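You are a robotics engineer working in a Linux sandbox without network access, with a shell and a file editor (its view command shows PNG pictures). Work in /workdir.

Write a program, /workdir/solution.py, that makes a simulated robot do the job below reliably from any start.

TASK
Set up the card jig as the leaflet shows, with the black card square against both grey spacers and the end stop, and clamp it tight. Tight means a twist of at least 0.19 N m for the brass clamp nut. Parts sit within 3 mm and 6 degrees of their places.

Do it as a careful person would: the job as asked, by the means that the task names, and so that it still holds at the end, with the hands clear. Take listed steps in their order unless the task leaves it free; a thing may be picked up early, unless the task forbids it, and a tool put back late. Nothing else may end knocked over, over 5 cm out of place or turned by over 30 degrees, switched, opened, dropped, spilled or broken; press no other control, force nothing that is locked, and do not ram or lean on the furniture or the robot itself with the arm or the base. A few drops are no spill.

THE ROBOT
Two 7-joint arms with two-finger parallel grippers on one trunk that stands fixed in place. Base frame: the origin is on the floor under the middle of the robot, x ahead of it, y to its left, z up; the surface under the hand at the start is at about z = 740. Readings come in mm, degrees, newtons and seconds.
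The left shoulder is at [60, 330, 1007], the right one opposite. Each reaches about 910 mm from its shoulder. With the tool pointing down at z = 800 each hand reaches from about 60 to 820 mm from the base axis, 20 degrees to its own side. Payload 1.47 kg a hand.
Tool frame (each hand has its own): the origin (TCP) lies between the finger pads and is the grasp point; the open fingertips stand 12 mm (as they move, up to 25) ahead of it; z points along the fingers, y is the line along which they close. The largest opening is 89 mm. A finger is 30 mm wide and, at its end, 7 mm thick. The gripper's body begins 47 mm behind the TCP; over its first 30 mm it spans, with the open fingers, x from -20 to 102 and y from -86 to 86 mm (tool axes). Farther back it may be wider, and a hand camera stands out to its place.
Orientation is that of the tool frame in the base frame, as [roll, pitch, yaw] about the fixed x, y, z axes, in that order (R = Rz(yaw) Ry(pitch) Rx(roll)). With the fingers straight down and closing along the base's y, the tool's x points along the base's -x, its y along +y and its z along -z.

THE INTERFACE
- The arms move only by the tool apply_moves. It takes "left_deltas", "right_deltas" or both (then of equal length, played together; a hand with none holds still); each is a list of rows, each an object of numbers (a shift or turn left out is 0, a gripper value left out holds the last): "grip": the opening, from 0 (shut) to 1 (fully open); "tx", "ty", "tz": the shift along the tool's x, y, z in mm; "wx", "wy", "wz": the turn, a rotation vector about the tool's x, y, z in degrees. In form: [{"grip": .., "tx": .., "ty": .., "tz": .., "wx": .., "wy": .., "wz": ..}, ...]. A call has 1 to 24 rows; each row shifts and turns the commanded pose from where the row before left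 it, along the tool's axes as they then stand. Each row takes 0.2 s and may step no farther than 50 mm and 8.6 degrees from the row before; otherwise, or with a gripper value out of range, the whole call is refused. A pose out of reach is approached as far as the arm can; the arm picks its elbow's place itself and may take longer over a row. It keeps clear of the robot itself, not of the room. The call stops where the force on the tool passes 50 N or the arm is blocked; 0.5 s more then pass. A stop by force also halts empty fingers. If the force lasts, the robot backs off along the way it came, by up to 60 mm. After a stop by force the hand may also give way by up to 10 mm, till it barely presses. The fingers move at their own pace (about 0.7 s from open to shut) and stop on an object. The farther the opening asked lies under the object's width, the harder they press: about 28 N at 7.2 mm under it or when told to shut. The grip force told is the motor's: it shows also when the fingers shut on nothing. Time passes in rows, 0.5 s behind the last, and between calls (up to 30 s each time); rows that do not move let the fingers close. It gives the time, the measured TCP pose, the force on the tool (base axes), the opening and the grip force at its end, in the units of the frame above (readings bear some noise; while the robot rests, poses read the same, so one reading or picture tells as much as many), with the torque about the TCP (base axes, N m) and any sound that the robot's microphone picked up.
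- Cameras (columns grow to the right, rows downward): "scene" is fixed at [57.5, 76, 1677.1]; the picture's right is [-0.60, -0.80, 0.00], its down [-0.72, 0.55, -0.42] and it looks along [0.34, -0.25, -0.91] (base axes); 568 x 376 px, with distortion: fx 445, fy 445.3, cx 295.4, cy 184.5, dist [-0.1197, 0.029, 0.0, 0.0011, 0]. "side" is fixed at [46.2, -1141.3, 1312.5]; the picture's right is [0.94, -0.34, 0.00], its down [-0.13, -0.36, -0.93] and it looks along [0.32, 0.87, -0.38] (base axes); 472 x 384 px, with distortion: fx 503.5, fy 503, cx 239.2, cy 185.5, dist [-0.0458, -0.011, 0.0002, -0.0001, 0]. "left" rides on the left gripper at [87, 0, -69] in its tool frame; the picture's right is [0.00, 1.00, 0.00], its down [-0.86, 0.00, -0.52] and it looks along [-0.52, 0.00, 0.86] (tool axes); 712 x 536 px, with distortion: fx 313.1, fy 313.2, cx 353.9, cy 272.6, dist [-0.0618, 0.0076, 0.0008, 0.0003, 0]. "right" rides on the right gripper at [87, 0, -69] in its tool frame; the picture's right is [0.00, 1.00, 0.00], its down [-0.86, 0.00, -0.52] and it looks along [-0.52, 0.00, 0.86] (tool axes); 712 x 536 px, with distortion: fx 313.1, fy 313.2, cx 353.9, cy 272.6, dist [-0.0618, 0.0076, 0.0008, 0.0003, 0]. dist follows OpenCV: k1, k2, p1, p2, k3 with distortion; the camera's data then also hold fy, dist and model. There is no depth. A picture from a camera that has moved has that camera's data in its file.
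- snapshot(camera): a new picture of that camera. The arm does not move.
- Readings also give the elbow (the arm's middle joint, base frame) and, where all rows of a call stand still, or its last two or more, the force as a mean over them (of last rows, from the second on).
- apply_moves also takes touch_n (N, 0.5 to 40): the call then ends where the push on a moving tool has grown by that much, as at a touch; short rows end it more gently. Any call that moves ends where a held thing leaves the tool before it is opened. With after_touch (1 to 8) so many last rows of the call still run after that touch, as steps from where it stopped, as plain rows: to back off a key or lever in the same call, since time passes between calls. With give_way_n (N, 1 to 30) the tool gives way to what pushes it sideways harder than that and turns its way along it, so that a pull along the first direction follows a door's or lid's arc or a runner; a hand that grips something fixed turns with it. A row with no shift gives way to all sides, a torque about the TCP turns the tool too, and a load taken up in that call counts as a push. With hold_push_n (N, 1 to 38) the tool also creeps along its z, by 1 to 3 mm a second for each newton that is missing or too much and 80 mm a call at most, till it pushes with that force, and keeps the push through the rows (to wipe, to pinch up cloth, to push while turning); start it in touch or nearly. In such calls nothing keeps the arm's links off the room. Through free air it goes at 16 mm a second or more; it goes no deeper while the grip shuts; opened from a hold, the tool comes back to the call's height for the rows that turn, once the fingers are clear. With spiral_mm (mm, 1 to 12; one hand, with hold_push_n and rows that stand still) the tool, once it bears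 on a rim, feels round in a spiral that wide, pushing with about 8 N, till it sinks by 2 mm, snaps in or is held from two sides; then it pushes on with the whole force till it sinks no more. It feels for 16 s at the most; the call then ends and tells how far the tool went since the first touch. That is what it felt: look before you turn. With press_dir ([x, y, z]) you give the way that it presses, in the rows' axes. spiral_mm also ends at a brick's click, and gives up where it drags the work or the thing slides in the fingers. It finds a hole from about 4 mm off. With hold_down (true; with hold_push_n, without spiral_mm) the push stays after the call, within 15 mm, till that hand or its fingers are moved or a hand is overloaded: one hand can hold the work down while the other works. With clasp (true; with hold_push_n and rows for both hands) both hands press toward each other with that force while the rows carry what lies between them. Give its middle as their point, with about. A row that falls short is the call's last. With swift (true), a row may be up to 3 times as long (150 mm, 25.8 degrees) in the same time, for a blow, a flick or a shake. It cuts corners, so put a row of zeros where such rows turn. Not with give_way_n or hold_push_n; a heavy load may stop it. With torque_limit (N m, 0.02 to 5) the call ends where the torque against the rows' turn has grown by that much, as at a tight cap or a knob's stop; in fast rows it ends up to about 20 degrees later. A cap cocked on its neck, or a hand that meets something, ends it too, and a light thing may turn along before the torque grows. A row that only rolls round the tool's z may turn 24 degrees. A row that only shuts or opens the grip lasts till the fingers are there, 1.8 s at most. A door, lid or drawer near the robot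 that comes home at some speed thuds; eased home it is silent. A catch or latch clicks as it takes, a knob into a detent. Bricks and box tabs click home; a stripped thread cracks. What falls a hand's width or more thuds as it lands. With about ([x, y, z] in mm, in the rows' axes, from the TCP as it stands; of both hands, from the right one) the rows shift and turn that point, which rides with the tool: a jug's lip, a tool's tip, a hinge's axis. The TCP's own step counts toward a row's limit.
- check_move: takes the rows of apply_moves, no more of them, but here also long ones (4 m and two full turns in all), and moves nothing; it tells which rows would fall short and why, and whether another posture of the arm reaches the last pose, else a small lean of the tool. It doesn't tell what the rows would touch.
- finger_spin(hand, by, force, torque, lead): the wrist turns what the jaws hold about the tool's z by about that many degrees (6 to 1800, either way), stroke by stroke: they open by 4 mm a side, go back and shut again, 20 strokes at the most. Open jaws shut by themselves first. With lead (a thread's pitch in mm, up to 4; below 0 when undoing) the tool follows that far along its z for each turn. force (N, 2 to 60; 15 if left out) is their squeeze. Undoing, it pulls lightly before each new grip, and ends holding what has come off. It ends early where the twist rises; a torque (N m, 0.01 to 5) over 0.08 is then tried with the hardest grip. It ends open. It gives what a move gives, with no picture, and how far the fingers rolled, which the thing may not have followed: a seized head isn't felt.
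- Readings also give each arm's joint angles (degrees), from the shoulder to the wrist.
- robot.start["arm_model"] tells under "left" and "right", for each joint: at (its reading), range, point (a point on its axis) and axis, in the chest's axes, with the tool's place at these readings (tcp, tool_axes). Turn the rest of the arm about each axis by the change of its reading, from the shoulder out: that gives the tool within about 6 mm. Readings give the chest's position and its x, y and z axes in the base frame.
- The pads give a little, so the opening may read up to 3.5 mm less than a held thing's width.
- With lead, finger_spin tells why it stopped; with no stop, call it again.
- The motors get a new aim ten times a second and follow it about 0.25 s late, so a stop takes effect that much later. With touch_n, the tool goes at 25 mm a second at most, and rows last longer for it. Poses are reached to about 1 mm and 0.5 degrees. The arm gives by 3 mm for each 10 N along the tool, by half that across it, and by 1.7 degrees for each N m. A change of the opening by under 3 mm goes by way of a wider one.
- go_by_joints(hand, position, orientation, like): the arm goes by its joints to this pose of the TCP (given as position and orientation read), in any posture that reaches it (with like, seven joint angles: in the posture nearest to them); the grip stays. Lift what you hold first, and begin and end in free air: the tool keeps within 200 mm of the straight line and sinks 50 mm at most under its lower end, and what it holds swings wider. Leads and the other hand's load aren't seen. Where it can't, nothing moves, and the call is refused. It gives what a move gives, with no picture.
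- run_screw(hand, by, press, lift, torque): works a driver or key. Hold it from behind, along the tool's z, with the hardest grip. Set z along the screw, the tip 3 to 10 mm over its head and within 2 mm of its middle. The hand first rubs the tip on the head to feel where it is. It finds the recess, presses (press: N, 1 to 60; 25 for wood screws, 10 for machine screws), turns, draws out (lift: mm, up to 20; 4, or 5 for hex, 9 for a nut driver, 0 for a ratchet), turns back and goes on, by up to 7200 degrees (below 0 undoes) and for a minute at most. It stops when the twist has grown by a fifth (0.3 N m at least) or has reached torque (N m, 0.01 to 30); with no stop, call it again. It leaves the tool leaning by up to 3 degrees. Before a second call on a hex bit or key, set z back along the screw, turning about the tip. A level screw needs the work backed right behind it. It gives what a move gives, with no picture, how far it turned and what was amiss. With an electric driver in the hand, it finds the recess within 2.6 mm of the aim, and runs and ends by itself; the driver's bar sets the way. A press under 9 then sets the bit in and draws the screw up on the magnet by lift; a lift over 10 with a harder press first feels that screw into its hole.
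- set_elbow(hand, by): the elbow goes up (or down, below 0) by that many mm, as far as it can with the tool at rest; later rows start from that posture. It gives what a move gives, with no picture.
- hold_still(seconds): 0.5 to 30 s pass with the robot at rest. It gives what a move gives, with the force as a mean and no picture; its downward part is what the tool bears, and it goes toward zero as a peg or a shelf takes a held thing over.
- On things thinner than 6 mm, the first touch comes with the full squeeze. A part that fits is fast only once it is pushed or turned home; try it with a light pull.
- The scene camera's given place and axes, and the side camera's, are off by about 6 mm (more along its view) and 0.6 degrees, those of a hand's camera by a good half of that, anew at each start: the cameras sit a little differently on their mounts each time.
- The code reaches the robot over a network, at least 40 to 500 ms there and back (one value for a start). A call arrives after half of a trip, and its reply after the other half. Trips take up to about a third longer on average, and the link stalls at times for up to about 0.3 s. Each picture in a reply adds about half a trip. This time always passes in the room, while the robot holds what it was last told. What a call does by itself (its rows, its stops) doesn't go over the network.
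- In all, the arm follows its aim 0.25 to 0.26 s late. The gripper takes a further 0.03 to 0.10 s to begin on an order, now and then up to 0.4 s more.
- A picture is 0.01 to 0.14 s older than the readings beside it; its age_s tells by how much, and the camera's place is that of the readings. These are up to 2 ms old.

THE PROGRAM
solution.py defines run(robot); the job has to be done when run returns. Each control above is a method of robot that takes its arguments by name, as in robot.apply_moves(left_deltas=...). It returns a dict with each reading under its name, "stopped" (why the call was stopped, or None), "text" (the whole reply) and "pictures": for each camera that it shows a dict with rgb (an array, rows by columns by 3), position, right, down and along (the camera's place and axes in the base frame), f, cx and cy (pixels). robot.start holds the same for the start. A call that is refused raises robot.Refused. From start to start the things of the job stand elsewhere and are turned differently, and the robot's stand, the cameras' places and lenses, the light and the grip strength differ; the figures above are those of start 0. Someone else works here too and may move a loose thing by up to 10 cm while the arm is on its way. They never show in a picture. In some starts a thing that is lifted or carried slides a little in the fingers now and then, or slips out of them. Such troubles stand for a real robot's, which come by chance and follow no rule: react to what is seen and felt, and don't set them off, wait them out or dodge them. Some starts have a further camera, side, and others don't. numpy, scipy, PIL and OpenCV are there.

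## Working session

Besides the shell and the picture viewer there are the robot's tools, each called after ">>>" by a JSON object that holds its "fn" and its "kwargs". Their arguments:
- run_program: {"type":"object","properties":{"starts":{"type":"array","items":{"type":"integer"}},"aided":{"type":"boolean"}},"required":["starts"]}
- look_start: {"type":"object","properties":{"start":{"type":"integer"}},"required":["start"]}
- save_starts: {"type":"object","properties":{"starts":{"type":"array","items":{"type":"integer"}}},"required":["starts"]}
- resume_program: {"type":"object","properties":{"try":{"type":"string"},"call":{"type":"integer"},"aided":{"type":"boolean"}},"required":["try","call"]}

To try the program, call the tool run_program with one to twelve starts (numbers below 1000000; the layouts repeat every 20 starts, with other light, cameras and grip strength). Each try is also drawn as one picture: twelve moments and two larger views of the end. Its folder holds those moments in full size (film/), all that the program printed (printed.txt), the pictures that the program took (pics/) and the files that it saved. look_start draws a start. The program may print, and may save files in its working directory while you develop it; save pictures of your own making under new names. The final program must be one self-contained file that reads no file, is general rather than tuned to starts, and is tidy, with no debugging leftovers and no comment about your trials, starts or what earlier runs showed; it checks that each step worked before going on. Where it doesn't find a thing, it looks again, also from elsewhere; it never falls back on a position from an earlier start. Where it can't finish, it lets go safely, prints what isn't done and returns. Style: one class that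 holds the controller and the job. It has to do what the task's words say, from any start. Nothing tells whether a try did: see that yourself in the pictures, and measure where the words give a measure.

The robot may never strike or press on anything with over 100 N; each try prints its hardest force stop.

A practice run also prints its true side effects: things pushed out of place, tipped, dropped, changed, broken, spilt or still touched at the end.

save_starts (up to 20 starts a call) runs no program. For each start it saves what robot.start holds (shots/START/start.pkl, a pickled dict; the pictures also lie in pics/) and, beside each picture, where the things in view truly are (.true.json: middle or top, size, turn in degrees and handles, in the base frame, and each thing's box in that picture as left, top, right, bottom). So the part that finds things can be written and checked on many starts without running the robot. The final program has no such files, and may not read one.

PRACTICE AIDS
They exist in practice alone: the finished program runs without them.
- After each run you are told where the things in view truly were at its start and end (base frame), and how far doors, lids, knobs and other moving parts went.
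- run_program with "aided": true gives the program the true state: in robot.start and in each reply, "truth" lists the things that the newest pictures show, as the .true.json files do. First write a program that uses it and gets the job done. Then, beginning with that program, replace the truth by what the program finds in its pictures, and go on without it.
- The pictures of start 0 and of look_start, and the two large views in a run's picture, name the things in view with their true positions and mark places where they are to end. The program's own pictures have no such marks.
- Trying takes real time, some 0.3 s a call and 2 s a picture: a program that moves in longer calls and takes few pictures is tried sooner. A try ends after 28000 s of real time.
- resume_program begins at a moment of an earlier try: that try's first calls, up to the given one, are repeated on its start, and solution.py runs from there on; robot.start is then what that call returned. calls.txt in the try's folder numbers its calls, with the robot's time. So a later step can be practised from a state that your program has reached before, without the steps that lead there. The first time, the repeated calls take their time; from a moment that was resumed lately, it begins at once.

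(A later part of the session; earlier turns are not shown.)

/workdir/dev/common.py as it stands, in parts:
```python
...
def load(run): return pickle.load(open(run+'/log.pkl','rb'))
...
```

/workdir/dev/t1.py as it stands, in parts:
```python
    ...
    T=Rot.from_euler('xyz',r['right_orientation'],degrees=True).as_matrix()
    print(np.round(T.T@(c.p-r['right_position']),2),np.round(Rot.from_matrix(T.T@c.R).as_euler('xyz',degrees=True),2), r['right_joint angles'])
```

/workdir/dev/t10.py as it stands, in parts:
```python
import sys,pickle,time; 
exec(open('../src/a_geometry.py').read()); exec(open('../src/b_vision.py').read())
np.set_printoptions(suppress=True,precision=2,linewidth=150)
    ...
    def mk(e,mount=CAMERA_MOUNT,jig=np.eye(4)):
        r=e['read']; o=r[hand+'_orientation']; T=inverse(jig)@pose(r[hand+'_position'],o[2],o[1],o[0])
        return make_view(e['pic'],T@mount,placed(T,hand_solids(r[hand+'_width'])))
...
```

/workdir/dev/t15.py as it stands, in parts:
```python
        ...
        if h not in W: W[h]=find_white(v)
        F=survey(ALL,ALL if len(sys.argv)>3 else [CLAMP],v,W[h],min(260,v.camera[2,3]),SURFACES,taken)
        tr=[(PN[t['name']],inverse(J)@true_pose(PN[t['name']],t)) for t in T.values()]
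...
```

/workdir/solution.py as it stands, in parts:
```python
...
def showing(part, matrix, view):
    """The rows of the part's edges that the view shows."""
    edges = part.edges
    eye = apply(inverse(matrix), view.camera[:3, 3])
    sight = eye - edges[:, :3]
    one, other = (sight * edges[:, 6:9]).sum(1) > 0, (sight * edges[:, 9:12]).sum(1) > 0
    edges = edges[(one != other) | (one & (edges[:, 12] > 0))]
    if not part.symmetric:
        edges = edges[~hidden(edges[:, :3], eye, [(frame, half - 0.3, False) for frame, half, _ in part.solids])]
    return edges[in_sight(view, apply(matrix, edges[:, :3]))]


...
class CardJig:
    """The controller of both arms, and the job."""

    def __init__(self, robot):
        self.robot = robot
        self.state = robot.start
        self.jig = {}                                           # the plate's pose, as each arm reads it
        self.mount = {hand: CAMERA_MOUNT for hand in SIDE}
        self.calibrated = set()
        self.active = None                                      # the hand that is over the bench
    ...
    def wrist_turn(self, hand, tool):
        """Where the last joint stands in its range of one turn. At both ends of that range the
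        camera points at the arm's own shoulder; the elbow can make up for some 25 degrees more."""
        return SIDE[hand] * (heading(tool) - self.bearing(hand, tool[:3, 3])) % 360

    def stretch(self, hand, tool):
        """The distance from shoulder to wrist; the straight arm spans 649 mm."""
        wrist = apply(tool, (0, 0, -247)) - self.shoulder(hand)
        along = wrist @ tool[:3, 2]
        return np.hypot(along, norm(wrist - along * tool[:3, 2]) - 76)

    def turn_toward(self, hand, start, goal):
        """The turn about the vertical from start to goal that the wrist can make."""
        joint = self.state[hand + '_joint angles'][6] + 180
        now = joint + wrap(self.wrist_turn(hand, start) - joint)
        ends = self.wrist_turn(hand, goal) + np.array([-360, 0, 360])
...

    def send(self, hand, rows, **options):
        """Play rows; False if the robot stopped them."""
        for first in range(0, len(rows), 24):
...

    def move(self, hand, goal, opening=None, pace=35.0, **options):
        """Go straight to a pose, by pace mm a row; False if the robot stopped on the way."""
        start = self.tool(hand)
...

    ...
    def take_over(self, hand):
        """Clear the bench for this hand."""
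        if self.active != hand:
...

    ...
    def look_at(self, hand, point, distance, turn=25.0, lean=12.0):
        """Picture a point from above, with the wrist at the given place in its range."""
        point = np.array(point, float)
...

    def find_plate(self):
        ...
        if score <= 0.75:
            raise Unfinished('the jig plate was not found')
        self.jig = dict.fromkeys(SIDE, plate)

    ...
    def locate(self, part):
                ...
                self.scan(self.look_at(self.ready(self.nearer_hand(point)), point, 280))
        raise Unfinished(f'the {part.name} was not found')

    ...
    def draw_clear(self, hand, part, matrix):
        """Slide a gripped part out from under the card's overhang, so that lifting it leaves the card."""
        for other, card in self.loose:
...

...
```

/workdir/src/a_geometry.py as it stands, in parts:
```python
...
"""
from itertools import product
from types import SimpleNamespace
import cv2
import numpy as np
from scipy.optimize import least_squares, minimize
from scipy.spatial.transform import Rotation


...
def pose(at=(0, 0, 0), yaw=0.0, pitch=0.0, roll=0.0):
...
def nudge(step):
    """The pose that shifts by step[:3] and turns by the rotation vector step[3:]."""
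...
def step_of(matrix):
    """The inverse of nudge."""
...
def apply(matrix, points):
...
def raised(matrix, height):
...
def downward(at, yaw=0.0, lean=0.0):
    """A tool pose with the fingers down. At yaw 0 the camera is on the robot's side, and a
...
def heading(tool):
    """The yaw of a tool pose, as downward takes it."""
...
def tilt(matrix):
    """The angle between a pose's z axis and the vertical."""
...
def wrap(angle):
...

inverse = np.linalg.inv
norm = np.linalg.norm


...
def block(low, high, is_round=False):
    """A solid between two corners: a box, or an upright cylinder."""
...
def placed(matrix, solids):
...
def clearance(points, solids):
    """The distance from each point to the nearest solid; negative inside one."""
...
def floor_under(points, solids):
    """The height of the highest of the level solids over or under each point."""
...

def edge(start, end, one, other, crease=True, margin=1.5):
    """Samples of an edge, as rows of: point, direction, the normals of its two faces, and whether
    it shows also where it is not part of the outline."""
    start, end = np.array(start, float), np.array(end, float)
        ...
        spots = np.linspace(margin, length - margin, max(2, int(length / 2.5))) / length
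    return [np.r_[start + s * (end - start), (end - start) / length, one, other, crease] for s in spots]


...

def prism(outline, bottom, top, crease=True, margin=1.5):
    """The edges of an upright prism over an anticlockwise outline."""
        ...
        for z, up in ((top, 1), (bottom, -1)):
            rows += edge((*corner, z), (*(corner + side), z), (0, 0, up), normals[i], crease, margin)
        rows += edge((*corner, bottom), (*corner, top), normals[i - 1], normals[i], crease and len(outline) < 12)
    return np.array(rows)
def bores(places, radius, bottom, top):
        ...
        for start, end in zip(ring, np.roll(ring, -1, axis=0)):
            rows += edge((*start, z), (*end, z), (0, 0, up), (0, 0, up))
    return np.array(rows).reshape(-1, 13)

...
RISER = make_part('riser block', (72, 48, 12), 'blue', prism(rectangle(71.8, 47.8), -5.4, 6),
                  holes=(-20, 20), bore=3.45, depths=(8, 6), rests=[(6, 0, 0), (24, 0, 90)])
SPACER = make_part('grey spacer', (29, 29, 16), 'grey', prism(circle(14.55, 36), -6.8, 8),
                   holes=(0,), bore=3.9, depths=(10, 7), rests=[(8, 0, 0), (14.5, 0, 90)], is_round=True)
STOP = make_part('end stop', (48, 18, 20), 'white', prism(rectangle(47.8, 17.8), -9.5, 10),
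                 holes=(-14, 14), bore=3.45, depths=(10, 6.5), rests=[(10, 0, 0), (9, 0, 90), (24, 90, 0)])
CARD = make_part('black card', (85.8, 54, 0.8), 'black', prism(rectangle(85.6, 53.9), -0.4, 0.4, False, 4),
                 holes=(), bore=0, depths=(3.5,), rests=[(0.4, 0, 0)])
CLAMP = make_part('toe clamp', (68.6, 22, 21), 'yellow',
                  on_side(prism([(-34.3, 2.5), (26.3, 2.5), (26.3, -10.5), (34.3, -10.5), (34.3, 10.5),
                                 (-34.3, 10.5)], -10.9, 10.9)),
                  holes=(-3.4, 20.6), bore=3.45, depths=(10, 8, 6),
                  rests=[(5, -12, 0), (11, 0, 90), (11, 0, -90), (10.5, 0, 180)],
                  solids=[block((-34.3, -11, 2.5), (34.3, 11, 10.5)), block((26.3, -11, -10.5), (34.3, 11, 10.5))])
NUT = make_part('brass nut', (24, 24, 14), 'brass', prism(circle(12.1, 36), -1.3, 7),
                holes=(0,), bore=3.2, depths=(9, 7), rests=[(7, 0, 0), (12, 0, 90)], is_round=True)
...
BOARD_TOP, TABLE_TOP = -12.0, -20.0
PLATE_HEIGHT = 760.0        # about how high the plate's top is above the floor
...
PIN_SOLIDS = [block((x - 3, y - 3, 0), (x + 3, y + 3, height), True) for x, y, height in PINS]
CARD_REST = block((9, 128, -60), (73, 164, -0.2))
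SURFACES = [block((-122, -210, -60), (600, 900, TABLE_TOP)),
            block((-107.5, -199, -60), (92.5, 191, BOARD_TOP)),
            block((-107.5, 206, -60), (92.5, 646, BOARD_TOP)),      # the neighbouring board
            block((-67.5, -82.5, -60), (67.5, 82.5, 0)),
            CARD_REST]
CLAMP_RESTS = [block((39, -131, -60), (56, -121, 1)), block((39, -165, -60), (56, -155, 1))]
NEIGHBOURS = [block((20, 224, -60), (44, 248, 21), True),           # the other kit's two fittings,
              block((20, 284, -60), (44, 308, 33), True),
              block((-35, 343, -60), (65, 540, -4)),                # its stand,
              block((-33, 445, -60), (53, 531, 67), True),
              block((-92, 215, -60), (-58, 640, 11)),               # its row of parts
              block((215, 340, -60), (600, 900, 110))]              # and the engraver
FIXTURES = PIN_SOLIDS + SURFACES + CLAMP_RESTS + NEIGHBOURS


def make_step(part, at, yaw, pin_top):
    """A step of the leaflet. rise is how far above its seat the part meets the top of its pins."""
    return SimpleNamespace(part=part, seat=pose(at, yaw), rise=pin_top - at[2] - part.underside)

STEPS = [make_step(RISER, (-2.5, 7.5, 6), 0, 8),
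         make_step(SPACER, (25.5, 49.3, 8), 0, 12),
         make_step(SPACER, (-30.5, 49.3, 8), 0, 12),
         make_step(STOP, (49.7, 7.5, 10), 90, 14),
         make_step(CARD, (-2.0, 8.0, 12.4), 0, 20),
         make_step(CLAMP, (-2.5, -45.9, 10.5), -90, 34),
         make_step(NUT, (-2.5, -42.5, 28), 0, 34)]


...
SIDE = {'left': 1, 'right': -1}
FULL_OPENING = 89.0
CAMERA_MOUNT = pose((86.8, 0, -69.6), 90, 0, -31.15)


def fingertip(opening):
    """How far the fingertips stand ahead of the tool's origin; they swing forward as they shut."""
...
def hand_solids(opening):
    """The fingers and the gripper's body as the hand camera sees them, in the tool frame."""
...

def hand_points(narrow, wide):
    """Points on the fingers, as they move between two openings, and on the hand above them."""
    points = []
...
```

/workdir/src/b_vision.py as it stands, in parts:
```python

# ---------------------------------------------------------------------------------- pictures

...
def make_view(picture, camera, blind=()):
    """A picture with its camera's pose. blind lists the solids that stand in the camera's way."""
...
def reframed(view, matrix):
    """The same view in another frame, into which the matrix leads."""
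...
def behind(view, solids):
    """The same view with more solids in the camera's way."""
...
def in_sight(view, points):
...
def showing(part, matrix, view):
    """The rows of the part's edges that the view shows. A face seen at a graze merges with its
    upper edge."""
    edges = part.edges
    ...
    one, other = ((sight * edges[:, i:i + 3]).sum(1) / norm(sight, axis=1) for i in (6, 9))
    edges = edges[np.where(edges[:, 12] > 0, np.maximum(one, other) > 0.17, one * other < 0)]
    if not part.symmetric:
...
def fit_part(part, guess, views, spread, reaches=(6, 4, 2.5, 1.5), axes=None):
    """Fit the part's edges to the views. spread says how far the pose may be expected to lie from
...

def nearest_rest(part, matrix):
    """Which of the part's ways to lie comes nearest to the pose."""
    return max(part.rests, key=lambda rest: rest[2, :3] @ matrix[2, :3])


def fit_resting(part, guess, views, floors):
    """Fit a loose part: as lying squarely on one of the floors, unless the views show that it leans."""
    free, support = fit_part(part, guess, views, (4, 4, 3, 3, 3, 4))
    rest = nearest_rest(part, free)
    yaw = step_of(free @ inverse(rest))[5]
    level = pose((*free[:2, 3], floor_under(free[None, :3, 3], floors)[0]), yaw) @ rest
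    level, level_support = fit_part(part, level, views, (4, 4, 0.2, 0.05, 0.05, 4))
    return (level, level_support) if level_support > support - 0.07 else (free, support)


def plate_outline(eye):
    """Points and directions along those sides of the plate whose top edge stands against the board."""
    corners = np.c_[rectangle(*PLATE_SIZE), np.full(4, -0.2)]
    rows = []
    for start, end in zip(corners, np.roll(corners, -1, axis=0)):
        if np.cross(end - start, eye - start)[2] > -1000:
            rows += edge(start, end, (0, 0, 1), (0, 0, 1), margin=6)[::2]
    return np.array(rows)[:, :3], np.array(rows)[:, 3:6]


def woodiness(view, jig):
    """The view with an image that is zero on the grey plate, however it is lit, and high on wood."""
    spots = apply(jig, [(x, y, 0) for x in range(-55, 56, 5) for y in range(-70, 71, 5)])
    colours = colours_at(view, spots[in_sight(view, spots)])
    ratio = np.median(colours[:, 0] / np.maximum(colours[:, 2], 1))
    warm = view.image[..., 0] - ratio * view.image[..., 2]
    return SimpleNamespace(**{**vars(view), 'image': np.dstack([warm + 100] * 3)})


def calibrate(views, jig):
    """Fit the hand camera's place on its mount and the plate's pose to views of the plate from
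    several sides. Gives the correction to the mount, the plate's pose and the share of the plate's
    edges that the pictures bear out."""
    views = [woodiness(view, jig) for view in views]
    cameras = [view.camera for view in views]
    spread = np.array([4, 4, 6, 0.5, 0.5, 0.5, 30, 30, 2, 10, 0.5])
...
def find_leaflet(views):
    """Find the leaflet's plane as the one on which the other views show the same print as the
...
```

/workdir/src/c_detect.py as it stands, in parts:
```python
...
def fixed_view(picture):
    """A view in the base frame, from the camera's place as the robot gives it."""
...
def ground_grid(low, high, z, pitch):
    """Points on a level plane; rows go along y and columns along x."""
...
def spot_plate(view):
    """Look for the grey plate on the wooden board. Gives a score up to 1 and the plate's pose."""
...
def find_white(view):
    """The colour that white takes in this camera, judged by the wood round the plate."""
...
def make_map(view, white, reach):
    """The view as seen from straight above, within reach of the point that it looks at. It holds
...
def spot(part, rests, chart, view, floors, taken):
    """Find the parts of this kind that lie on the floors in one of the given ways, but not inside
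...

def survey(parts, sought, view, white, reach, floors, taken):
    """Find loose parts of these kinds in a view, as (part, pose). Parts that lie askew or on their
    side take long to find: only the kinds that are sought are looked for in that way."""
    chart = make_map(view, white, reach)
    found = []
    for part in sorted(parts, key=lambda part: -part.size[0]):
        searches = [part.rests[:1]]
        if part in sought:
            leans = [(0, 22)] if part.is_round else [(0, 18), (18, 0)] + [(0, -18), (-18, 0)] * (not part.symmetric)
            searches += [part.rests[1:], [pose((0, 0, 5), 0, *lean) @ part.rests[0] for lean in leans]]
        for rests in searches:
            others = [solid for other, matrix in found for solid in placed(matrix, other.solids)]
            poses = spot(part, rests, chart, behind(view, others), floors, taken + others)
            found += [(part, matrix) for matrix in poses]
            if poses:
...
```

View /workdir/dev/a.png

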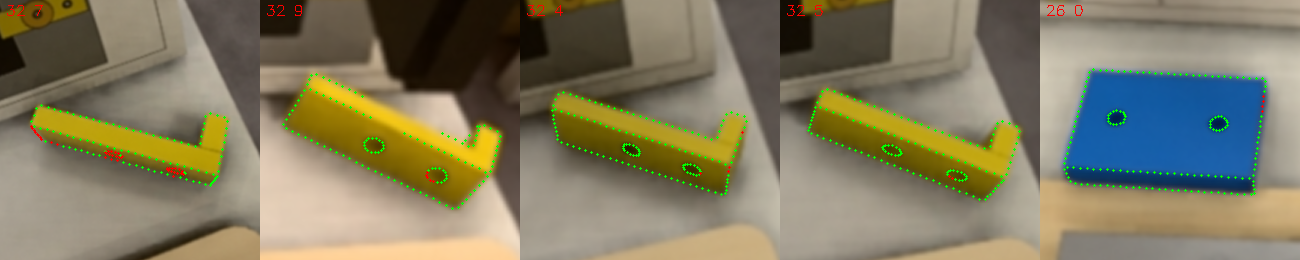

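```bash
cd /workdir; python - <<'EOF'
s=open('src/a_geometry.py').read()
s=s.replace('''def edge(start, end, one, other, crease=True, margin=1.5):
    """Samples of an edge, as rows of: point, direction, the normals of its two faces, and whether
    it shows also where it is not part of the outline."""''','''def edge(start, end, one, other, graze=0.17, margin=1.5):
    """Samples of an edge, as rows of: point, direction, the normals of its two faces, and graze.
    The edge shows where the sight line meets one of the faces at more than that sine; with no
    graze it shows only as part of the outline."""''')
s=s.replace("one, other, crease] for s in spots]","one, other, graze] for s in spots]")
s=s.replace("def prism(outline, bottom, top, crease=True, margin=1.5):","def prism(outline, bottom, top, graze=0.17, margin=1.5):")
s=s.replace("normals[i], crease, margin)","normals[i], graze, margin)")
s=s.replace("normals[i], crease and len(outline) < 12)","normals[i], graze * (len(outline) < 12))")
s=s.replace("(0, 0, up), (0, 0, up))\n","(0, 0, up), (0, 0, up), 0.45)\n")
s=s.replace("-0.4, 0.4, False, 4)","-0.4, 0.4, 0, 4)")
open('src/a_geometry.py','w').write(s)
s=open('src/b_vision.py').read()
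s=s.replace("np.maximum(one, other) > 0.17,","np.maximum(one, other) > edges[:, 12],")
s=s.replace('''"""The rows of the part's edges that the view shows. A face seen at a graze merges with its
    upper edge."""''','''"""The rows of the part's edges that the view shows."""''')
open('src/b_vision.py','w').write(s)
s=open('src/c_detect.py').read()
a=s.index("def survey(")
s=s[:a]+'''def survey(parts, sought, view, white, reach, floors, taken):
    """Find loose parts of these kinds in a view, as (part, pose). Pale parts that lean or lie on
    their side take long to find: of those, only the kind that is sought is looked for in that way."""
    chart = make_map(view, white, reach)
    found = []
    for part in sorted(parts, key=lambda part: -part.size[0]):
        rests = part.rests[:1]
        if part in (sought, RISER, CLAMP):
            leans = [(0, 22)] if part.is_round else [(0, 15), (15, 0)]
            rests = part.rests + [pose((0, 0, 4), 0, *lean) @ part.rests[0] for lean in leans]
        others = [solid for other, matrix in found for solid in placed(matrix, other.solids)]
        found += [(part, matrix) for matrix in spot(part, rests, chart, behind(view, others), floors, taken + others)]
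    return found
'''
open('src/c_detect.py','w').write(s)
s=open('dev/t15.py').read()
s=s.replace("ALL if len(sys.argv)>3 else [CLAMP]","(SPACER,STOP,NUT,CARD)[i%4]")
open('dev/t15.py','w').write(s)
EOF
export OMP_NUM_THREADS=1 OPENBLAS_NUM_THREADS=1; (python dev/t15.py 0 2 >dev/o0 2>&1 & python dev/t15.py 1 2 >dev/o1 2>&1; wait; cat dev/o0 dev/o1) > dev/o2 2>&1 &
sleep 1; echo started
```

```text
started
```

```bash
cd /workdir; cp src/d_job.py dev/d_job_old.py; cat > src/d_job.py <<'EOF'

# ---------------------------------------------------------------------------------- the job

CALIBRATION_VIEWS = (((30, 0), 270, 30, 15), ((0, -75), 185, 30, -8), ((0, 75), 190, 40, 8),
                     ((-20, 0), 170, 105, 0), ((0, 0), 200, 160, 25))     # aim, distance, wrist turn, lean
LOOKOUTS = ((10, 0), (0, -130), (100, 300), (0, 140), (110, -80), (110, 120), (110, 450), (-30, 320))
CARD_DROP = (-1.5, -5.5, 5.0)   # where the card is let go, from its seat: a finger needs room by the spacers
CARD_GAP = 0.6                  # the card counts as touching within this
RIGHTING_TURN = 72.0            # turned this far, a part falls on to its next face by itself
NUT_TORQUE = 0.28               # N m; safely over the 0.19 that counts as tight
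BLOCKED = 100.0                 # the cost of a pose in which the hand would touch something


class Unfinished(Exception):
    """The job cannot go on; the text says why."""


class CardJig:
    """The controller of both arms, and the job."""

    def __init__(self, robot):
        self.robot = robot
        self.state = robot.start
        self.jig = {}                                           # the plate's pose, as each arm reads it
        self.mount = dict.fromkeys(SIDE, CAMERA_MOUNT)
        self.white = {}                                         # for each hand that is calibrated
        self.active = None                                      # the hand that is over the bench
        self.load = None                                        # the hold on the part in that hand
        self.leaflet = []
        self.loose = []                                         # (part, pose) as last seen
        self.seated = []                                        # (part, pose) on the jig

    # ------------------------------------------------------------------ the arms

    def tool(self, hand):
        roll, pitch, yaw = self.state[hand + '_orientation']
        return inverse(self.jig[hand]) @ pose(self.state[hand + '_position'], yaw, pitch, roll)

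    def opening(self, hand):
        return self.state[hand + '_width']

    def shoulder(self, hand):
        return apply(inverse(self.jig[hand]), (60, 330 * SIDE[hand], 1007))

    def bearing(self, hand, point):
        x, y, _ = point - self.shoulder(hand)
        return np.degrees(np.arctan2(y, x))

    def wrist_turn(self, hand, tool):
        """Where the last joint stands in its range of one turn. At both ends of that range the
        camera points at the arm's own shoulder; the elbow can make up for some 25 degrees more."""
        return SIDE[hand] * (heading(tool) - self.bearing(hand, tool[:3, 3])) % 360

    def stretch(self, hand, tool):
        """The distance from shoulder to wrist; the straight arm spans 649 mm."""
        wrist = apply(tool, (0, 0, -247)) - self.shoulder(hand)
        along = wrist @ tool[:3, 2]
        return np.hypot(along, norm(wrist - along * tool[:3, 2]) - 76)

    def turn_toward(self, hand, start, goal):
        """The turn about the vertical from start to goal that the wrist can make."""
        joint = self.state[hand + '_joint angles'][6] + 180
        now = joint + wrap(self.wrist_turn(hand, start) - joint)
        ends = self.wrist_turn(hand, goal) + np.array([-360, 0, 360])
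        end = min(ends[(ends > -15) & (ends < 375)], key=lambda value: abs(value - now))
        swing = wrap(self.bearing(hand, goal[:3, 3]) - self.bearing(hand, start[:3, 3]))
        return SIDE[hand] * (end - now) + swing

    def nearer_hand(self, point):
        return min(SIDE, key=lambda hand: norm(self.shoulder(hand) - point) - 60 * (hand == self.active))

    # ------------------------------------------------------------------ moving

    def send(self, hand, rows, **options):
        """Play rows; False if the robot stopped them."""
        for first in range(0, len(rows), 24):
            self.state = self.robot.apply_moves(**{hand + '_deltas': rows[first:first + 24]}, **options)
            if self.state['stopped']:
                return False
        return True

    def move(self, hand, goal, pace=35.0, turn=None, opening=None, **options):
        """Go straight to a pose, by pace mm a row; False if the robot stopped on the way."""
        start = self.tool(hand)
        way = [start] + between(start, goal, pace, turn)
        rows = [dict(zip(('tx', 'ty', 'tz', 'wx', 'wy', 'wz'), step_of(inverse(last) @ here).tolist()))
                for last, here in zip(way, way[1:])]
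        if opening is not None:
            rows[0]['grip'] = min(1.0, float(opening) / FULL_OPENING)
        return self.send(hand, rows, **options)

    def shift(self, hand, by, pace=35.0, **options):
        return self.move(hand, pose(by) @ self.tool(hand), pace, **options)

    def settle(self, hand, goal, within):
        """Correct the error that a move has left; False if the robot stopped."""
        for _ in range(5):
            error = goal[:3, 3] - self.tool(hand)[:3, 3]
            if norm(error[:2]) < within and abs(error[2]) < 1.5:
                break
            if not self.shift(hand, 0.7 * error, 5):
                return False
        return True

    def grip(self, hand, opening):
        self.send(hand, [{'grip': float(np.clip(opening / FULL_OPENING, 0, 1))}])

    def travel(self, hand, goal, opening=None):
        """Go to a pose over the things on the bench; False if the hand did not get there."""
        self.take_over(hand)
        points = hand_points(self.opening(hand), opening or self.opening(hand))
        if self.load:
            points = np.vstack([points, apply(self.load.held, self.load.part.edges[::2, :3])])
        pace = 22 if self.load else 40
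        start, solids = self.tool(hand), self.obstacles() + [UNSEEN]
        turn = self.turn_toward(hand, start, goal)
        for height in range(20, 240, 8):
            up, over = (raised(end, max(0.0, height - end[2, 3])) for end in (start, goal))
            swept = np.vstack([apply(tool, points) for tool in [up] + between(up, over, 12, turn)])
            if clearance(swept, solids).min() > 9:
                break
        if up[2, 3] > start[2, 3] + 2 and not self.move(hand, up, pace / 2):
            return False
        if not self.move(hand, over, pace, turn, opening):
            return False
        if apart(self.tool(hand), over) > 6 and not self.move(hand, over, pace):
            return False
        if apart(self.tool(hand), over) > 6:
            return False
        return over[2, 3] < goal[2, 3] + 2 or self.move(hand, goal, 10, touch_n=10)

    def park(self, hand):
        """Take a hand up and away to its own side."""
        start, side, plate = self.tool(hand), SIDE[hand], self.jig[hand][:3, 3]
        if start[2, 3] < 130:
            self.shift(hand, (0, 0, 130 - start[2, 3]))
        spot = apply(inverse(self.jig[hand]), (330, side * max(330, 370 + side * plate[1]), plate[2] + 290))
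        goal = downward(spot, self.bearing(hand, spot) + side * 40)
        self.move(hand, goal, 45, self.turn_toward(hand, self.tool(hand), goal))

    def take_over(self, hand):
        """Clear the bench for this hand."""
        if self.active != hand:
            self.park('left' if hand == 'right' else 'right')
            self.active = hand

    # ------------------------------------------------------------------ looking

    def look(self, hand):
        picture = self.robot.snapshot(camera=hand)['pictures'][hand]
        tool = self.tool(hand)
        return make_view(picture, tool @ self.mount[hand], placed(tool, hand_solids(self.opening(hand))))

    def look_at(self, hand, point, distance, turn=25.0, lean=12.0):
        """Picture a point from above, with the wrist at the given place in its range."""
        bearing = self.bearing(hand, point)
        sight = np.array([-np.sin(np.radians(22)), 0, np.cos(np.radians(22))])
        about = downward((0, 0, 0), bearing + SIDE[hand] * turn, lean) @ pose(-CAMERA_MOUNT[:3, 3] - distance * sight)
        for toward_shoulder in range(0, 45, 4):
            goal = pose(point, bearing) @ pose(pitch=-toward_shoulder) @ pose(yaw=-bearing) @ about
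            gap = clearance(apply(goal, hand_points(FULL_OPENING, FULL_OPENING)), self.obstacles()).min()
            if self.stretch(hand, goal) < 625 and gap > 12:
                break
        self.travel(hand, goal, FULL_OPENING)
        self.state = self.robot.hold_still(seconds=0.5)
        return self.look(hand)

    def find_plate(self):
        """Place the jig roughly, from the first pictures or else from new ones."""
        pictures = self.state['pictures']
        score, plate = max((spot_plate(fixed_view(pictures[name])) for name in ('scene', 'right', 'left')),
                           key=lambda result: result[0])
        lookouts = [(430, -100), (430, -350), (430, 150), (580, -100)]
        while score < 0.75:
            if not lookouts:
                raise Unfinished('the jig plate was not found')
            self.jig = dict.fromkeys(SIDE, pose((*lookouts.pop(0), PLATE_HEIGHT)))
            view = self.look_at(self.nearer_hand(np.zeros(3)), np.zeros(3), 420)
            score, plate = spot_plate(reframed(view, self.jig['right']))
        self.jig = dict.fromkeys(SIDE, plate)

    def ready(self, hand):
        """Before a hand's first work, measure the plate and the camera's mount with it."""
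        for _ in range(3):
            if hand in self.white:
                return hand
            views = [self.look_at(hand, np.array([*aim, 0]), *stance) for aim, *stance in CALIBRATION_VIEWS]
            score, plate = spot_plate(reframed(views[0], self.jig[hand]))
            plate = inverse(self.jig[hand]) @ plate if score > 0.75 and not self.white else np.eye(4)
            correction, plate, support = calibrate(views, plate)
            if support > 0.7:
                self.mount[hand] = self.mount[hand] @ correction
                measured = self.jig[hand] @ plate
                self.jig.update({arm: measured for arm in SIDE if arm not in self.white})
                views = [reframed(view, inverse(plate)) for view in views]
                for view in views:
                    view.camera = view.camera @ correction
                self.white[hand] = find_white(views[0])
                self.leaflet = self.leaflet or find_leaflet(views[:3])
                for view in views[2::-1]:
                    self.scan(hand, view)
        raise Unfinished('the jig plate could not be measured')

    def solids(self, things, but=None):
        """The solids of (part, pose) pairs, but for the one at the given pose."""
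        return [solid for part, matrix in things for solid in placed(matrix, part.solids)
                if but is None or norm(matrix[:3, 3] - but[:3, 3]) > 8]

    def obstacles(self, but=None):
        return FIXTURES + self.leaflet + self.solids(self.seated) + self.solids(self.loose, but)

    def floors(self):
        """What a loose part may lie on."""
        return SURFACES + self.solids([thing for thing in self.seated if thing[0] in (RISER, CARD)])

    def scan(self, hand, view, sought=None):
        """Bring the list of loose parts up to date with a view; gives the poses of the sought kind."""
        wanted = list(dict.fromkeys(step.part for step in STEPS[len(self.seated):]))
        taken = CLAMP_RESTS + NEIGHBOURS + self.leaflet + self.solids(self.seated)
        reach = 0.9 * view.camera[2, 3]
        found = survey(wanted, sought, view, self.white[hand], reach, self.floors(), taken)

        def stands(part, matrix):
            """Whether an earlier sighting still holds."""
            gone = part is sought and norm(matrix[:2, 3] - aim_of(view)) < reach - 40 and in_sight(
                view, apply(matrix, part.edges[:, :3])).all()
            return not gone and all(other is not part or norm(matrix[:3, 3] - place[:3, 3]) > 22
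                                    for other, place in found)

        self.loose = found + [thing for thing in self.loose if thing[0] in wanted and stands(*thing)]
        return [matrix for part, matrix in found if part is sought]

    def forget(self, matrix):
        self.loose = [thing for thing in self.loose if norm(thing[1][:3, 3] - matrix[:3, 3]) > 8]

    def inspect(self, part, point):
        """Measure the part near this point from two close views. Gives its pose and the views, or None."""
        hand = self.ready(self.nearer_hand(point))
        aside = apply(pose(yaw=self.bearing(hand, point)), (0, -50 * np.sign(point[1]), 0))
        views, guesses = [], []
        for aim in (point + aside, point):
            views.append(self.look_at(hand, aim, 185))
            guesses += [guess for guess in self.scan(hand, views[-1], part) if norm(guess[:2, 3] - point[:2]) < 50]
        fits = []
        for guess in guesses:
            others = self.solids(self.seated) + self.solids([thing for thing in self.loose if thing[0] is not part])
            fits.append(fit_resting(part, guess, [behind(view, others) for view in views], self.floors()))
        fits = [(matrix, support) for matrix, support in fits if support > 0.6]
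        if not fits:
            return None
        matrix, _ = max(fits, key=lambda fit: fit[1] - 0.01 * norm(fit[0][:2, 3] - point[:2]))
        self.forget(matrix)
        self.loose.append((part, matrix))
        return matrix, views

    def locate(self, part):
        """Find a loose part of this kind: where it was last seen, else round there, else anywhere."""
        lookouts = [np.array([*place, BOARD_TOP]) for place in LOOKOUTS]
        if part is SPACER:
            lookouts.insert(0, lookouts.pop(2))
        misses = 0
        while lookouts and misses < 6:
            known = [matrix for other, matrix in self.loose if other is part]
            if known:
                matrix = min(known, key=lambda matrix: norm(matrix[:3, 3]))
                result = self.inspect(part, matrix[:3, 3])
                if result:
                    return result
                misses += 1
                self.forget(matrix)
                lookouts.insert(0, matrix[:3, 3])
            hand = self.ready(self.nearer_hand(lookouts[0]))
            self.scan(hand, self.look_at(hand, lookouts.pop(0), 270, turn=25 + 20 * misses), part)
        raise Unfinished(f'the {part.name} was not found')

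    # ------------------------------------------------------------------ planning a hold

    def effort(self, hand, tool, points, solids):
        """How awkward a pose is for the hand: BLOCKED or more if it touches something."""
        stretch = self.stretch(hand, tool)
        if not 290 < stretch < 642:
            return np.inf
        gap = clearance(apply(tool, points), solids).min()
        wrist = abs(self.wrist_turn(hand, tool) - 180) + 2 * max(0.0, tilt(tool) - 20)
        return (0.5 * max(0.0, stretch - 615) + 3 * max(0.0, 4 - gap) + BLOCKED * (gap < 1)
                + 0.15 * max(0.0, wrist - 165) + 2 * (1 - np.cos(np.radians(heading(tool)))))

    def best_target(self, hold, targets, solids):
        """The easiest of the poses to bring a held part to, and its cost."""
        points = hand_points(hold.across, hold.across + 5)
        costs = [self.effort(hold.hand, target @ inverse(hold.held), points, solids) for target in targets]
        return targets[np.argmin(costs)], min(costs)

    def plan(self, part, matrix, targets, righting=False):
        """The easiest hold by which the part can be taken from its pose and put at one of the targets."""
        solids = self.obstacles(matrix)
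        options = []
        for (held, across, cost), hand, room in product(holds(part, matrix, righting), SIDE, (7, 3.5)):
            points = hand_points(across, min(across + 2 * room, FULL_OPENING))
            cost += 3 * (room < 7) + (hand != self.active) + self.effort(hand, matrix @ inverse(held), points, solids)
            options.append(SimpleNamespace(part=part, hand=hand, held=held, across=across, room=room, cost=cost))
        best = SimpleNamespace(cost=np.inf)
        for hold in sorted(options, key=lambda hold: hold.cost):
            if hold.cost >= best.cost:
                break
            hold.target, cost = self.best_target(hold, targets, solids)
            hold.cost += cost
            if hold.cost < best.cost:
                best = hold
        return best

    def free_places(self, lie, but=None):
        """The given pose, at any yaw, in the roomiest places on the board."""
        frame, half, _ = BOARD
        places = ground_grid((-80, -170), (81, 171), BOARD_TOP, 10).reshape(-1, 3)
        standing = [solid for solid in self.obstacles(but) if solid[0][2, 3] + solid[1][2] > BOARD_TOP + 1]
        room = np.minimum(clearance(places + (0, 0, 4), standing), (half - np.abs(places - frame[:3, 3]))[:, :2].min(1))
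        targets = []
        while not targets or room.max() > 38:
            place = places[room.argmax()]
            targets += [pose(place, yaw) @ lie for yaw in range(0, 360, 30)]
            room[norm(places - place, axis=1) < 50] = 0
        return targets

    # ------------------------------------------------------------------ handling a part

    def holding(self):
        return self.load.across - 5 < self.opening(self.load.hand) < self.load.across + 4

    def take(self, hold, matrix, views):
        """Look once more from just above the part, then grip it; False if that failed."""
        part, hand = hold.part, self.ready(hold.hand)
        if not self.travel(hand, matrix @ inverse(hold.held) @ pose((0, 0, -32)), hold.across + 2 * hold.room):
            return False
        others = self.solids(self.seated) + self.solids(self.loose, matrix)
        views = [behind(view, others) for view in views + [self.look(hand)]]
        seen, _ = fit_resting(part, matrix, views, self.floors())
        seen, support = fit_part(part, seen, views[-1:], (2, 2, 0.1, 0.1, 0.1, 2), (4, 2.5, 1.5))
        if support < 0.55:
            return False
        tool = seen @ inverse(hold.held)
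        above = tool @ pose((0, 0, -16))
        if self.move(hand, above, 8, touch_n=6) and self.settle(hand, above, 0.8):
            self.move(hand, tool, 2.5, touch_n=4)
        if apart(self.tool(hand), tool) < 4.5:
            hold.held = inverse(self.tool(hand)) @ seen
            self.grip(hand, 0)
            self.load = hold
            if self.holding():
                hold.held = squeezed(part, hold.held)
                self.forget(matrix)
                self.draw_clear(seen)
                return True
            self.load = None
            self.grip(hand, hold.across + 2 * hold.room)
        self.move(hand, self.tool(hand) @ pose((0, 0, -35)), 12)
        return False

    def draw_clear(self, matrix):
        """Slide a gripped part out from under the card's overhang, so that lifting it leaves the card."""
        for card in [place for part, place in self.loose if part is CARD]:
            outline = apply(inverse(card) @ matrix, self.load.part.edges[:, :3])
            under = outline[(np.abs(outline[:, :2]) < CARD.size[:2] / 2 + 3).all(1) & (outline[:, 2] < 3)]
            if len(under):
                depths = CARD.size[:2] / 2 + 6 - np.abs(under[:, :2]).min(0)
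                axis = depths.argmin()
                away = card[:2, axis] * np.sign(under[:, axis].mean())
                self.shift(self.load.hand, (*(away * depths[axis]), 0.5), 3, touch_n=15)

    def measure_hold(self):
        """See how the part sits in the fingers, as it may have slid; False if it is not seen there."""
        hold = self.load
        view, tool = self.look(hold.hand), self.tool(hold.hand)
        slides = sorted(product((0, -4, 4), (0, 4, 8), (0, -12, 12)), key=lambda slide: np.abs(slide) @ (1, 1, 0.3))
        best, best_support = None, 0.5
        for x, z, pitch in slides:
            guess = pose((x, 0, z)) @ turned(hold.held, pose(pitch=pitch))
            matrix, support = fit_part(hold.part, tool @ guess, [view], (3, 0.7, 1.5, 0.3, 2.5, 0.3), axes=tool)
            if support > best_support + 0.03:
                best, best_support = matrix, support
            if best_support > 0.75:
                break
        if best is not None:
            hold.held = inverse(tool) @ best
        return best is not None

    def carry(self, target):
        """Bring the held part to a pose in free air; False if it is lost or cannot get there."""
        hold = self.load
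        arrived = self.travel(hold.hand, target @ inverse(hold.held))
        return arrived and self.holding() and self.measure_hold()

    def let_go(self):
        """Open the fingers and draw them back. Gives the part's pose as it was let go."""
        hold, self.load = self.load, None
        matrix = self.tool(hold.hand) @ hold.held
        self.grip(hold.hand, hold.across + 5)
        self.move(hold.hand, self.tool(hold.hand) @ pose((0, 0, -35)), 8)
        return matrix

    def set_down(self, target):
        """Put the held part on the board, to be taken anew."""
        hold = self.load
        self.carry(raised(target, 12))
        if self.holding():
            self.move(hold.hand, raised(target @ inverse(hold.held), -10), 2, touch_n=3)
        self.release()

    def release(self):
        """Let go of a part that is not at its seat, or of nothing if it has slipped out."""
        part = self.load.part
        matrix = self.let_go()
        matrix[2, 3] = max(floor_under(matrix[None, :3, 3], self.floors())[0], TABLE_TOP) + part.size[2] / 2
        self.loose.append((part, matrix))

    def give_up_hold(self):
        """Be rid of the held part safely after a failed move."""
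        hold = self.load
        if self.holding():
            lie = nearest_rest(hold.part, self.tool(hold.hand) @ hold.held)
            self.set_down(self.best_target(hold, self.free_places(raised(lie, 3)), self.obstacles())[0])
        else:
            print(f'The {hold.part.name} slipped out of the fingers.')
            self.release()

    def rearrange(self, part, matrix, views):
        """Turn a part that lies on its side, or move one that cannot go to its seat from where it lies."""
        lie = nearest_rest(part, matrix)
        hold = SimpleNamespace(cost=np.inf)
        if lie is not part.rests[0]:
            targets = [target for tipped in tippings(part, lie) for target in self.free_places(tipped, matrix)]
            hold = self.plan(part, matrix, targets, righting=True)
        if hold.cost >= BLOCKED:
            hold = self.plan(part, matrix, self.free_places(raised(lie, 3), matrix))
        if hold.cost >= BLOCKED + 35:
            raise Unfinished(f'the {part.name} lies where neither hand can take it')
        if self.take(hold, matrix, views):
            self.set_down(hold.target)

    # ------------------------------------------------------------------ the steps

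    def push_on_pins(self, step):
        """Lower the held part on to its pins; False if it did not go on."""
        hold = self.load
        hand = hold.hand
        for _ in range(3):
            if not self.carry(raised(hold.target, step.rise + 10)):
                return False
            goal = hold.target @ inverse(hold.held)
            if self.effort(hand, goal, hand_points(hold.across, hold.across), self.obstacles()) > BLOCKED + 15:
                return False
            above = raised(goal, step.rise + 2.5)
            if self.move(hand, above, 3, touch_n=10) and self.settle(hand, above, 0.4):
                self.shift(hand, (0, 0, goal[2, 3] - self.tool(hand)[2, 3] - 3), 1.5, touch_n=9)
            if self.holding() and self.tool(hand)[2, 3] - goal[2, 3] > step.home:
                down = -self.tool(hand)[2, :3]
                self.send(hand, [{'tz': 0.0}] * 2, hold_push_n=12, spiral_mm=4, press_dir=down.tolist())
            if self.holding() and self.tool(hand)[2, 3] - goal[2, 3] < step.home:
                return True
        return False

    def lay_card(self, step):
        """Lower the held card on to the riser, a little short of the spacers and the end stop."""
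        hold = self.load
        if not self.carry(raised(hold.target, 12)):
            return False
        goal = hold.target @ inverse(hold.held)
        if self.move(hold.hand, raised(goal, 3), 3, touch_n=5) and self.settle(hold.hand, raised(goal, 3), 0.4):
            self.shift(hold.hand, (0, 0, -12), 1, touch_n=2.5)
        return self.holding() and self.tool(hold.hand)[2, 3] - goal[2, 3] < 1

    def is_seated(self, step, matrix):
        """Whether a pose is that of the step's part on its pins, or of the card on the riser."""
        error = inverse(step.seat) @ matrix
        turn = 0 if step.part.is_round else abs(step_of(error)[5])
        turn = min(turn, 180 - turn) if step.part.symmetric else turn
        if step.part is CARD:
            return norm(error[:2, 3]) < 14 and abs(error[2, 3]) < 4 and tilt(matrix) < 6 and turn < 12
        return norm(error[:2, 3]) < 2.5 and -2 < error[2, 3] < step.home and tilt(matrix) < 5 and turn < 4

    def place(self, step):
        """Get the step's part to its seat, whatever happens to it on the way."""
        part = step.part
        turns = range(0, 360, 15) if part.is_round else (0, 180) if part.symmetric else (0,)
        seats = [pose(CARD_DROP if part is CARD else (0, 0, 0)) @ step.seat @ pose(yaw=turn) for turn in turns]
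        for _ in range(12):
            matrix, views = self.locate(part)
            if self.is_seated(step, matrix):
                self.forget(matrix)
                return matrix
            hold = self.plan(part, matrix, seats) if nearest_rest(part, matrix) is part.rests[0] else None
            if hold is None or hold.cost >= BLOCKED + 25 * (part is CARD):
                self.rearrange(part, matrix, views)
            elif self.take(hold, matrix, views):
                if not (self.lay_card if part is CARD else self.push_on_pins)(step):
                    self.give_up_hold()
                    continue
                matrix = self.let_go()
                view = behind(self.look(hold.hand), self.solids(self.seated))
                matrix[2, 3] = matrix[2, 3] if part is NUT else step.seat[2, 3]
                matrix, support = fit_part(part, matrix, [view], (1.5, 1.5, 1.5, 0.5, 0.5, 2))
                if support > 0.55 and self.is_seated(step, matrix):
                    return matrix
                self.loose.append((part, matrix))
        raise Unfinished(f'the {part.name} could not be put in its place')

    def square_card(self):
        """Slide the card into its corner with the fingertips, till it is seen to touch all three stops."""
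        hand = self.ready(self.nearer_hand(np.zeros(3)))
        index = [part for part, _ in self.seated].index(CARD)
        seat = STEPS[index].seat
        for press in (3, 4, 6, 8, None):
            view = self.look_at(hand, seat[:3, 3], 160)
            for i, (part, matrix) in enumerate(self.seated[:index + 1]):
                if part is not RISER:
                    over = self.solids(self.seated[index + 1:])
                    matrix, support = fit_part(part, matrix, [behind(view, over)], (3, 3, 0.2, 0.1, 0.1, 3), (10, 6, 3, 1.5))
                    if support > 0.55:
                        self.seated[i] = part, matrix
                    elif part is CARD:
                        raise Unfinished('the card is no longer seen on the riser')
            card = self.seated[index][1]
            if max(card_gaps(card, self.seated)) < CARD_GAP:
                return
            if press:
                touch = downward(card[:3, 3] + (0, 4, fingertip(0)), 0)
                if self.travel(hand, raised(touch, 16), opening=1):
                    self.shift(hand, (0, 0, -22), 2, touch_n=2)
                    goal = pose(seat[:3, 3] - card[:3, 3] + (3.5, 4, 0)) @ self.tool(hand)
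                    goal[2, 3] = self.tool(hand)[2, 3]
                    self.move(hand, goal, 0.8, hold_push_n=press)
                    self.shift(hand, (0, 0, 25), 4)
                    self.seated[index] = CARD, seat
        raise Unfinished('the card is not square against the spacers and the end stop')

    def tighten(self):
        """Run the nut down its stud and tighten it."""
        seat = STEPS[-1].seat
        hand = self.ready(self.nearer_hand(seat[:3, 3]))
        yaw = self.bearing(hand, seat[:3, 3]) + SIDE[hand] * 180 + 75
        for _ in range(3):
            nut = self.seated[-1][1]
            tool = downward((*seat[:2, 3], nut[2, 3] - 2 + fingertip(NUT.size[0])), yaw)
            tight = False
            if self.travel(hand, raised(tool, 22), NUT.size[0] + 12) and self.settle(hand, raised(tool, 22), 0.5):
                self.move(hand, tool, 3, touch_n=5)
                self.settle(hand, tool, 0.5)
                for _ in range(6):
                    self.state = self.robot.finger_spin(hand=hand, by=1800, lead=1.0, torque=NUT_TORQUE)
                    if self.state['stopped']:
                        tight = 'torque asked for' in self.state['stopped']
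                        break
                self.grip(hand, NUT.size[0] + 14)
                self.shift(hand, (0, 0, 35), 8)
            view = self.look(hand)
            nut, support = max((fit_part(NUT, raised(seat, height), [view], (0.4, 0.4, 3, 0.1, 0.1, 0.1))
                                for height in (0, 3, 6)), key=lambda fit: fit[1])
            if support > 0.5:
                self.seated[-1] = NUT, nut
                if tight and nut[2, 3] < seat[2, 3] + 1.8:
                    return
        raise Unfinished('the nut is not tight')

    def run(self):
        try:
            self.find_plate()
            self.ready('right')
            for step in STEPS:
                self.seated.append((step.part, self.place(step)))
                print(f'The {step.part.name} is in its place.')
                if step.part in (CARD, NUT):
                    self.square_card()
            self.tighten()
            self.square_card()
            print('The card is square and clamped tight.')
        except (Unfinished, self.robot.Refused) as problem:
            if self.load:
                self.give_up_hold()
            left = [step.part.name for step in STEPS[len(self.seated):]] + ['clamping']
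            print(f'Not finished: {problem}. Still to do: {", ".join(left)}.')
        if self.active:
            self.park(self.active)


def run(robot):
    CardJig(robot).run()
EOF
python - <<'EOF'
s=open('/workdir/src/a_geometry.py').read()
s=s.replace('''inverse = np.linalg.inv
norm = np.linalg.norm
''','''def turned(matrix, turn):
    """The pose turned about its own origin, by a turn given in the outer frame."""
    return pose(matrix[:3, 3]) @ turn @ pose(-matrix[:3, 3]) @ matrix


def apart(one, other):
    """How far two poses differ, a degree counting as a millimetre."""
    return norm(step_of(inverse(one) @ other))


def between(start, goal, pace, turn=None):
    """Poses on the straight way to the goal, pace mm or 8 degrees apart at most. turn is the way
    round about the vertical, if not the shortest."""
    if turn is None:
        turn = wrap(heading(goal) - heading(start))
    shift = goal[:3, 3] - start[:3, 3]
    swing = step_of(inverse(start) @ pose(yaw=-turn) @ goal) * (0, 0, 0, 1, 1, 1)
    count = int(max(norm(shift) / pace, (abs(turn) + norm(swing)) / 8.0)) + 1
    return [pose(share * shift) @ turned(start @ nudge(share * swing), pose(yaw=share * turn))
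            for share in np.arange(1, count + 1) / count]
''')
s=s.replace('''from scipy.spatial.transform import Rotation
''','''from scipy.spatial.transform import Rotation
''').replace("import numpy as np\n","import numpy as np\nfrom numpy.linalg import inv as inverse, norm\n")
s=s.replace('''CARD_REST = block((9, 128, -60), (73, 164, -0.2))
SURFACES = [block((-122, -210, -60), (600, 900, TABLE_TOP)),
            block((-107.5, -199, -60), (92.5, 191, BOARD_TOP)),
            block((-107.5, 206, -60), (92.5, 646, BOARD_TOP)),      # the neighbouring board
            block((-67.5, -82.5, -60), (67.5, 82.5, 0)),
            CARD_REST]''','''BOARD = block((-107.5, -199, -60), (92.5, 191, BOARD_TOP))
SURFACES = [BOARD,
            block((-122, -210, -60), (600, 900, TABLE_TOP)),        # the table
            block((-107.5, 206, -60), (92.5, 646, BOARD_TOP)),      # the neighbouring board
            block((-67.5, -82.5, -60), (67.5, 82.5, 0)),            # the plate
            block((9, 128, -60), (73, 164, 0))]                     # the card's rest''')
s=s.replace('''FIXTURES = PIN_SOLIDS + SURFACES + CLAMP_RESTS + NEIGHBOURS
''','''FIXTURES = PIN_SOLIDS + SURFACES + CLAMP_RESTS + NEIGHBOURS
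UNSEEN = block((-122, -210, -60), (600, 900, 10))                   # where loose parts may lie
''')
s=s.replace('''def make_step(part, at, yaw, pin_top):
    """A step of the leaflet. rise is how far above its seat the part meets the top of its pins."""
    return SimpleNamespace(part=part, seat=pose(at, yaw), rise=pin_top - at[2] - part.underside)''','''def make_step(part, at, yaw, pin_top, home=2.5):
    """A step of the leaflet. rise is how far above its seat the part meets the top of its pins,
    and home how far above its seat it may be let go."""
    return SimpleNamespace(part=part, seat=pose(at, yaw), rise=pin_top - at[2] - part.underside, home=home)''')
s=s.replace("make_step(NUT, (-2.5, -42.5, 28), 0, 34)]\n",'''make_step(NUT, (-2.5, -42.5, 28), 0, 34, home=9)]


def card_gaps(card, seated):
    """The gaps from the card to each spacer and to the end stop."""
    gaps = []
    for part, matrix in seated:
        x, y, _ = np.abs(apply(inverse(card), matrix[:3, 3]))
        if part is SPACER:
            gaps.append(y - (CARD.size[1] + SPACER.size[1]) / 2)
        elif part is STOP:
            gaps.append(x - (CARD.size[0] + STOP.size[1]) / 2)
    return gaps
''')
s=s.replace("def hand_points(narrow, wide):","@cache\ndef hand_points(narrow, wide):").replace("from itertools import product","from functools import cache\nfrom itertools import product")
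s+='''

def nearest_rest(part, matrix):
    """Which of the part's ways to lie comes nearest to the pose."""
    return max(part.rests, key=lambda rest: rest[2, :3] @ matrix[2, :3])


def holds(part, matrix, righting):
    """The ways to hold a part as it lies. Each is its pose in the tool frame, its width between the
    pads, and what speaks against that hold. For righting, the fingers close along the axis that the
    part has to turn about, and lean far enough to either side to allow that turn."""
    body, half, _ = part.solids[0]
    stand = np.eye(4)
    stand[:3, :3] = np.round(nearest_rest(part, matrix)[:3, :3])
    length, width, height = 2 * np.abs(stand[:3, :3]) @ half
    if stand[2, 2] > 0:
        depths = part.depths
        turns = range(0, 360, 15 if part.is_round else 90 if part in (RISER, STOP) else 180)
    else:
        depths = min(height / 2 + 5, height - 3, 19) - np.array([0, 2.5])
        turns = range(0, 360, 90) if not righting else (90, 270) if stand[0, 0] else (0, 180)
    leans = (-10, -16, RIGHTING_TURN - 10, RIGHTING_TURN - 16) if righting else (0, -8, 8, -16, 16)
    for turn, (rank, depth), lean in product(turns, enumerate(depths), leans):
        across = width if turn % 180 == 0 else length
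        asides = (0, -9, 9) if length - across > 20 and part is not CARD else (0,)
        for aside in asides:
            tool = pose(yaw=turn) @ downward((aside, 0, 0), 0, lean) @ pose((0, 0, depth - height / 2 - fingertip(across)))
            cost = 4 * rank + (0.1 if righting else 0.7) * abs(lean) + 0.5 * abs(aside) + 3 * (across > width)
            yield inverse(tool) @ stand @ inverse(body), float(across), cost


def squeezed(part, held):
    """A part's pose in the tool frame, once the pads have centred it and turned it flat between them."""
    if not part.is_round or abs(held[1, 2]) > 0.7:
        axis = held[:3, np.abs(held[1, :3]).argmax()]
        swing = np.cross(axis * np.sign(axis[1]), (0, 1, 0))
    else:
        swing = np.cross(held[:3, 2], held[:3, 2] * (1, 0, 1))
    held = turned(held, nudge(np.r_[0, 0, 0, np.degrees(swing)]))
    return pose((0, -(held @ part.solids[0][0])[1, 3], 0)) @ held


def tippings(part, lie):
    """The poses, just over a surface, from which a part that lay on its side falls the right way."""
    turn = step_of(lie) * (0, 0, 0, 1, 1, 1)
    for sense in (-1, 1) if part.symmetric and part is not NUT or lie[2, 2] < -0.5 else (-1,):
        tipped = nudge(turn * (1 + sense * RIGHTING_TURN / norm(turn)))
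        yield raised(tipped, max(21.0, 4 - apply(tipped, part.edges[:, :3])[:, 2].min()))
'''
s=s.replace("FULL_OPENING = 89.0\n","FULL_OPENING = 89.0\nRIGHTING_TURN = 72.0        # turned this far, a part falls on to its next face by itself\n")
open('/workdir/src/a_geometry.py','w').write(s)
s=open('/workdir/src/d_job.py').read()
s=s.replace("RIGHTING_TURN = 72.0            # turned this far, a part falls on to its next face by itself\n","")
open('/workdir/src/d_job.py','w').write(s)
EOF
cat dev/o2
```

```text
(no output)
```

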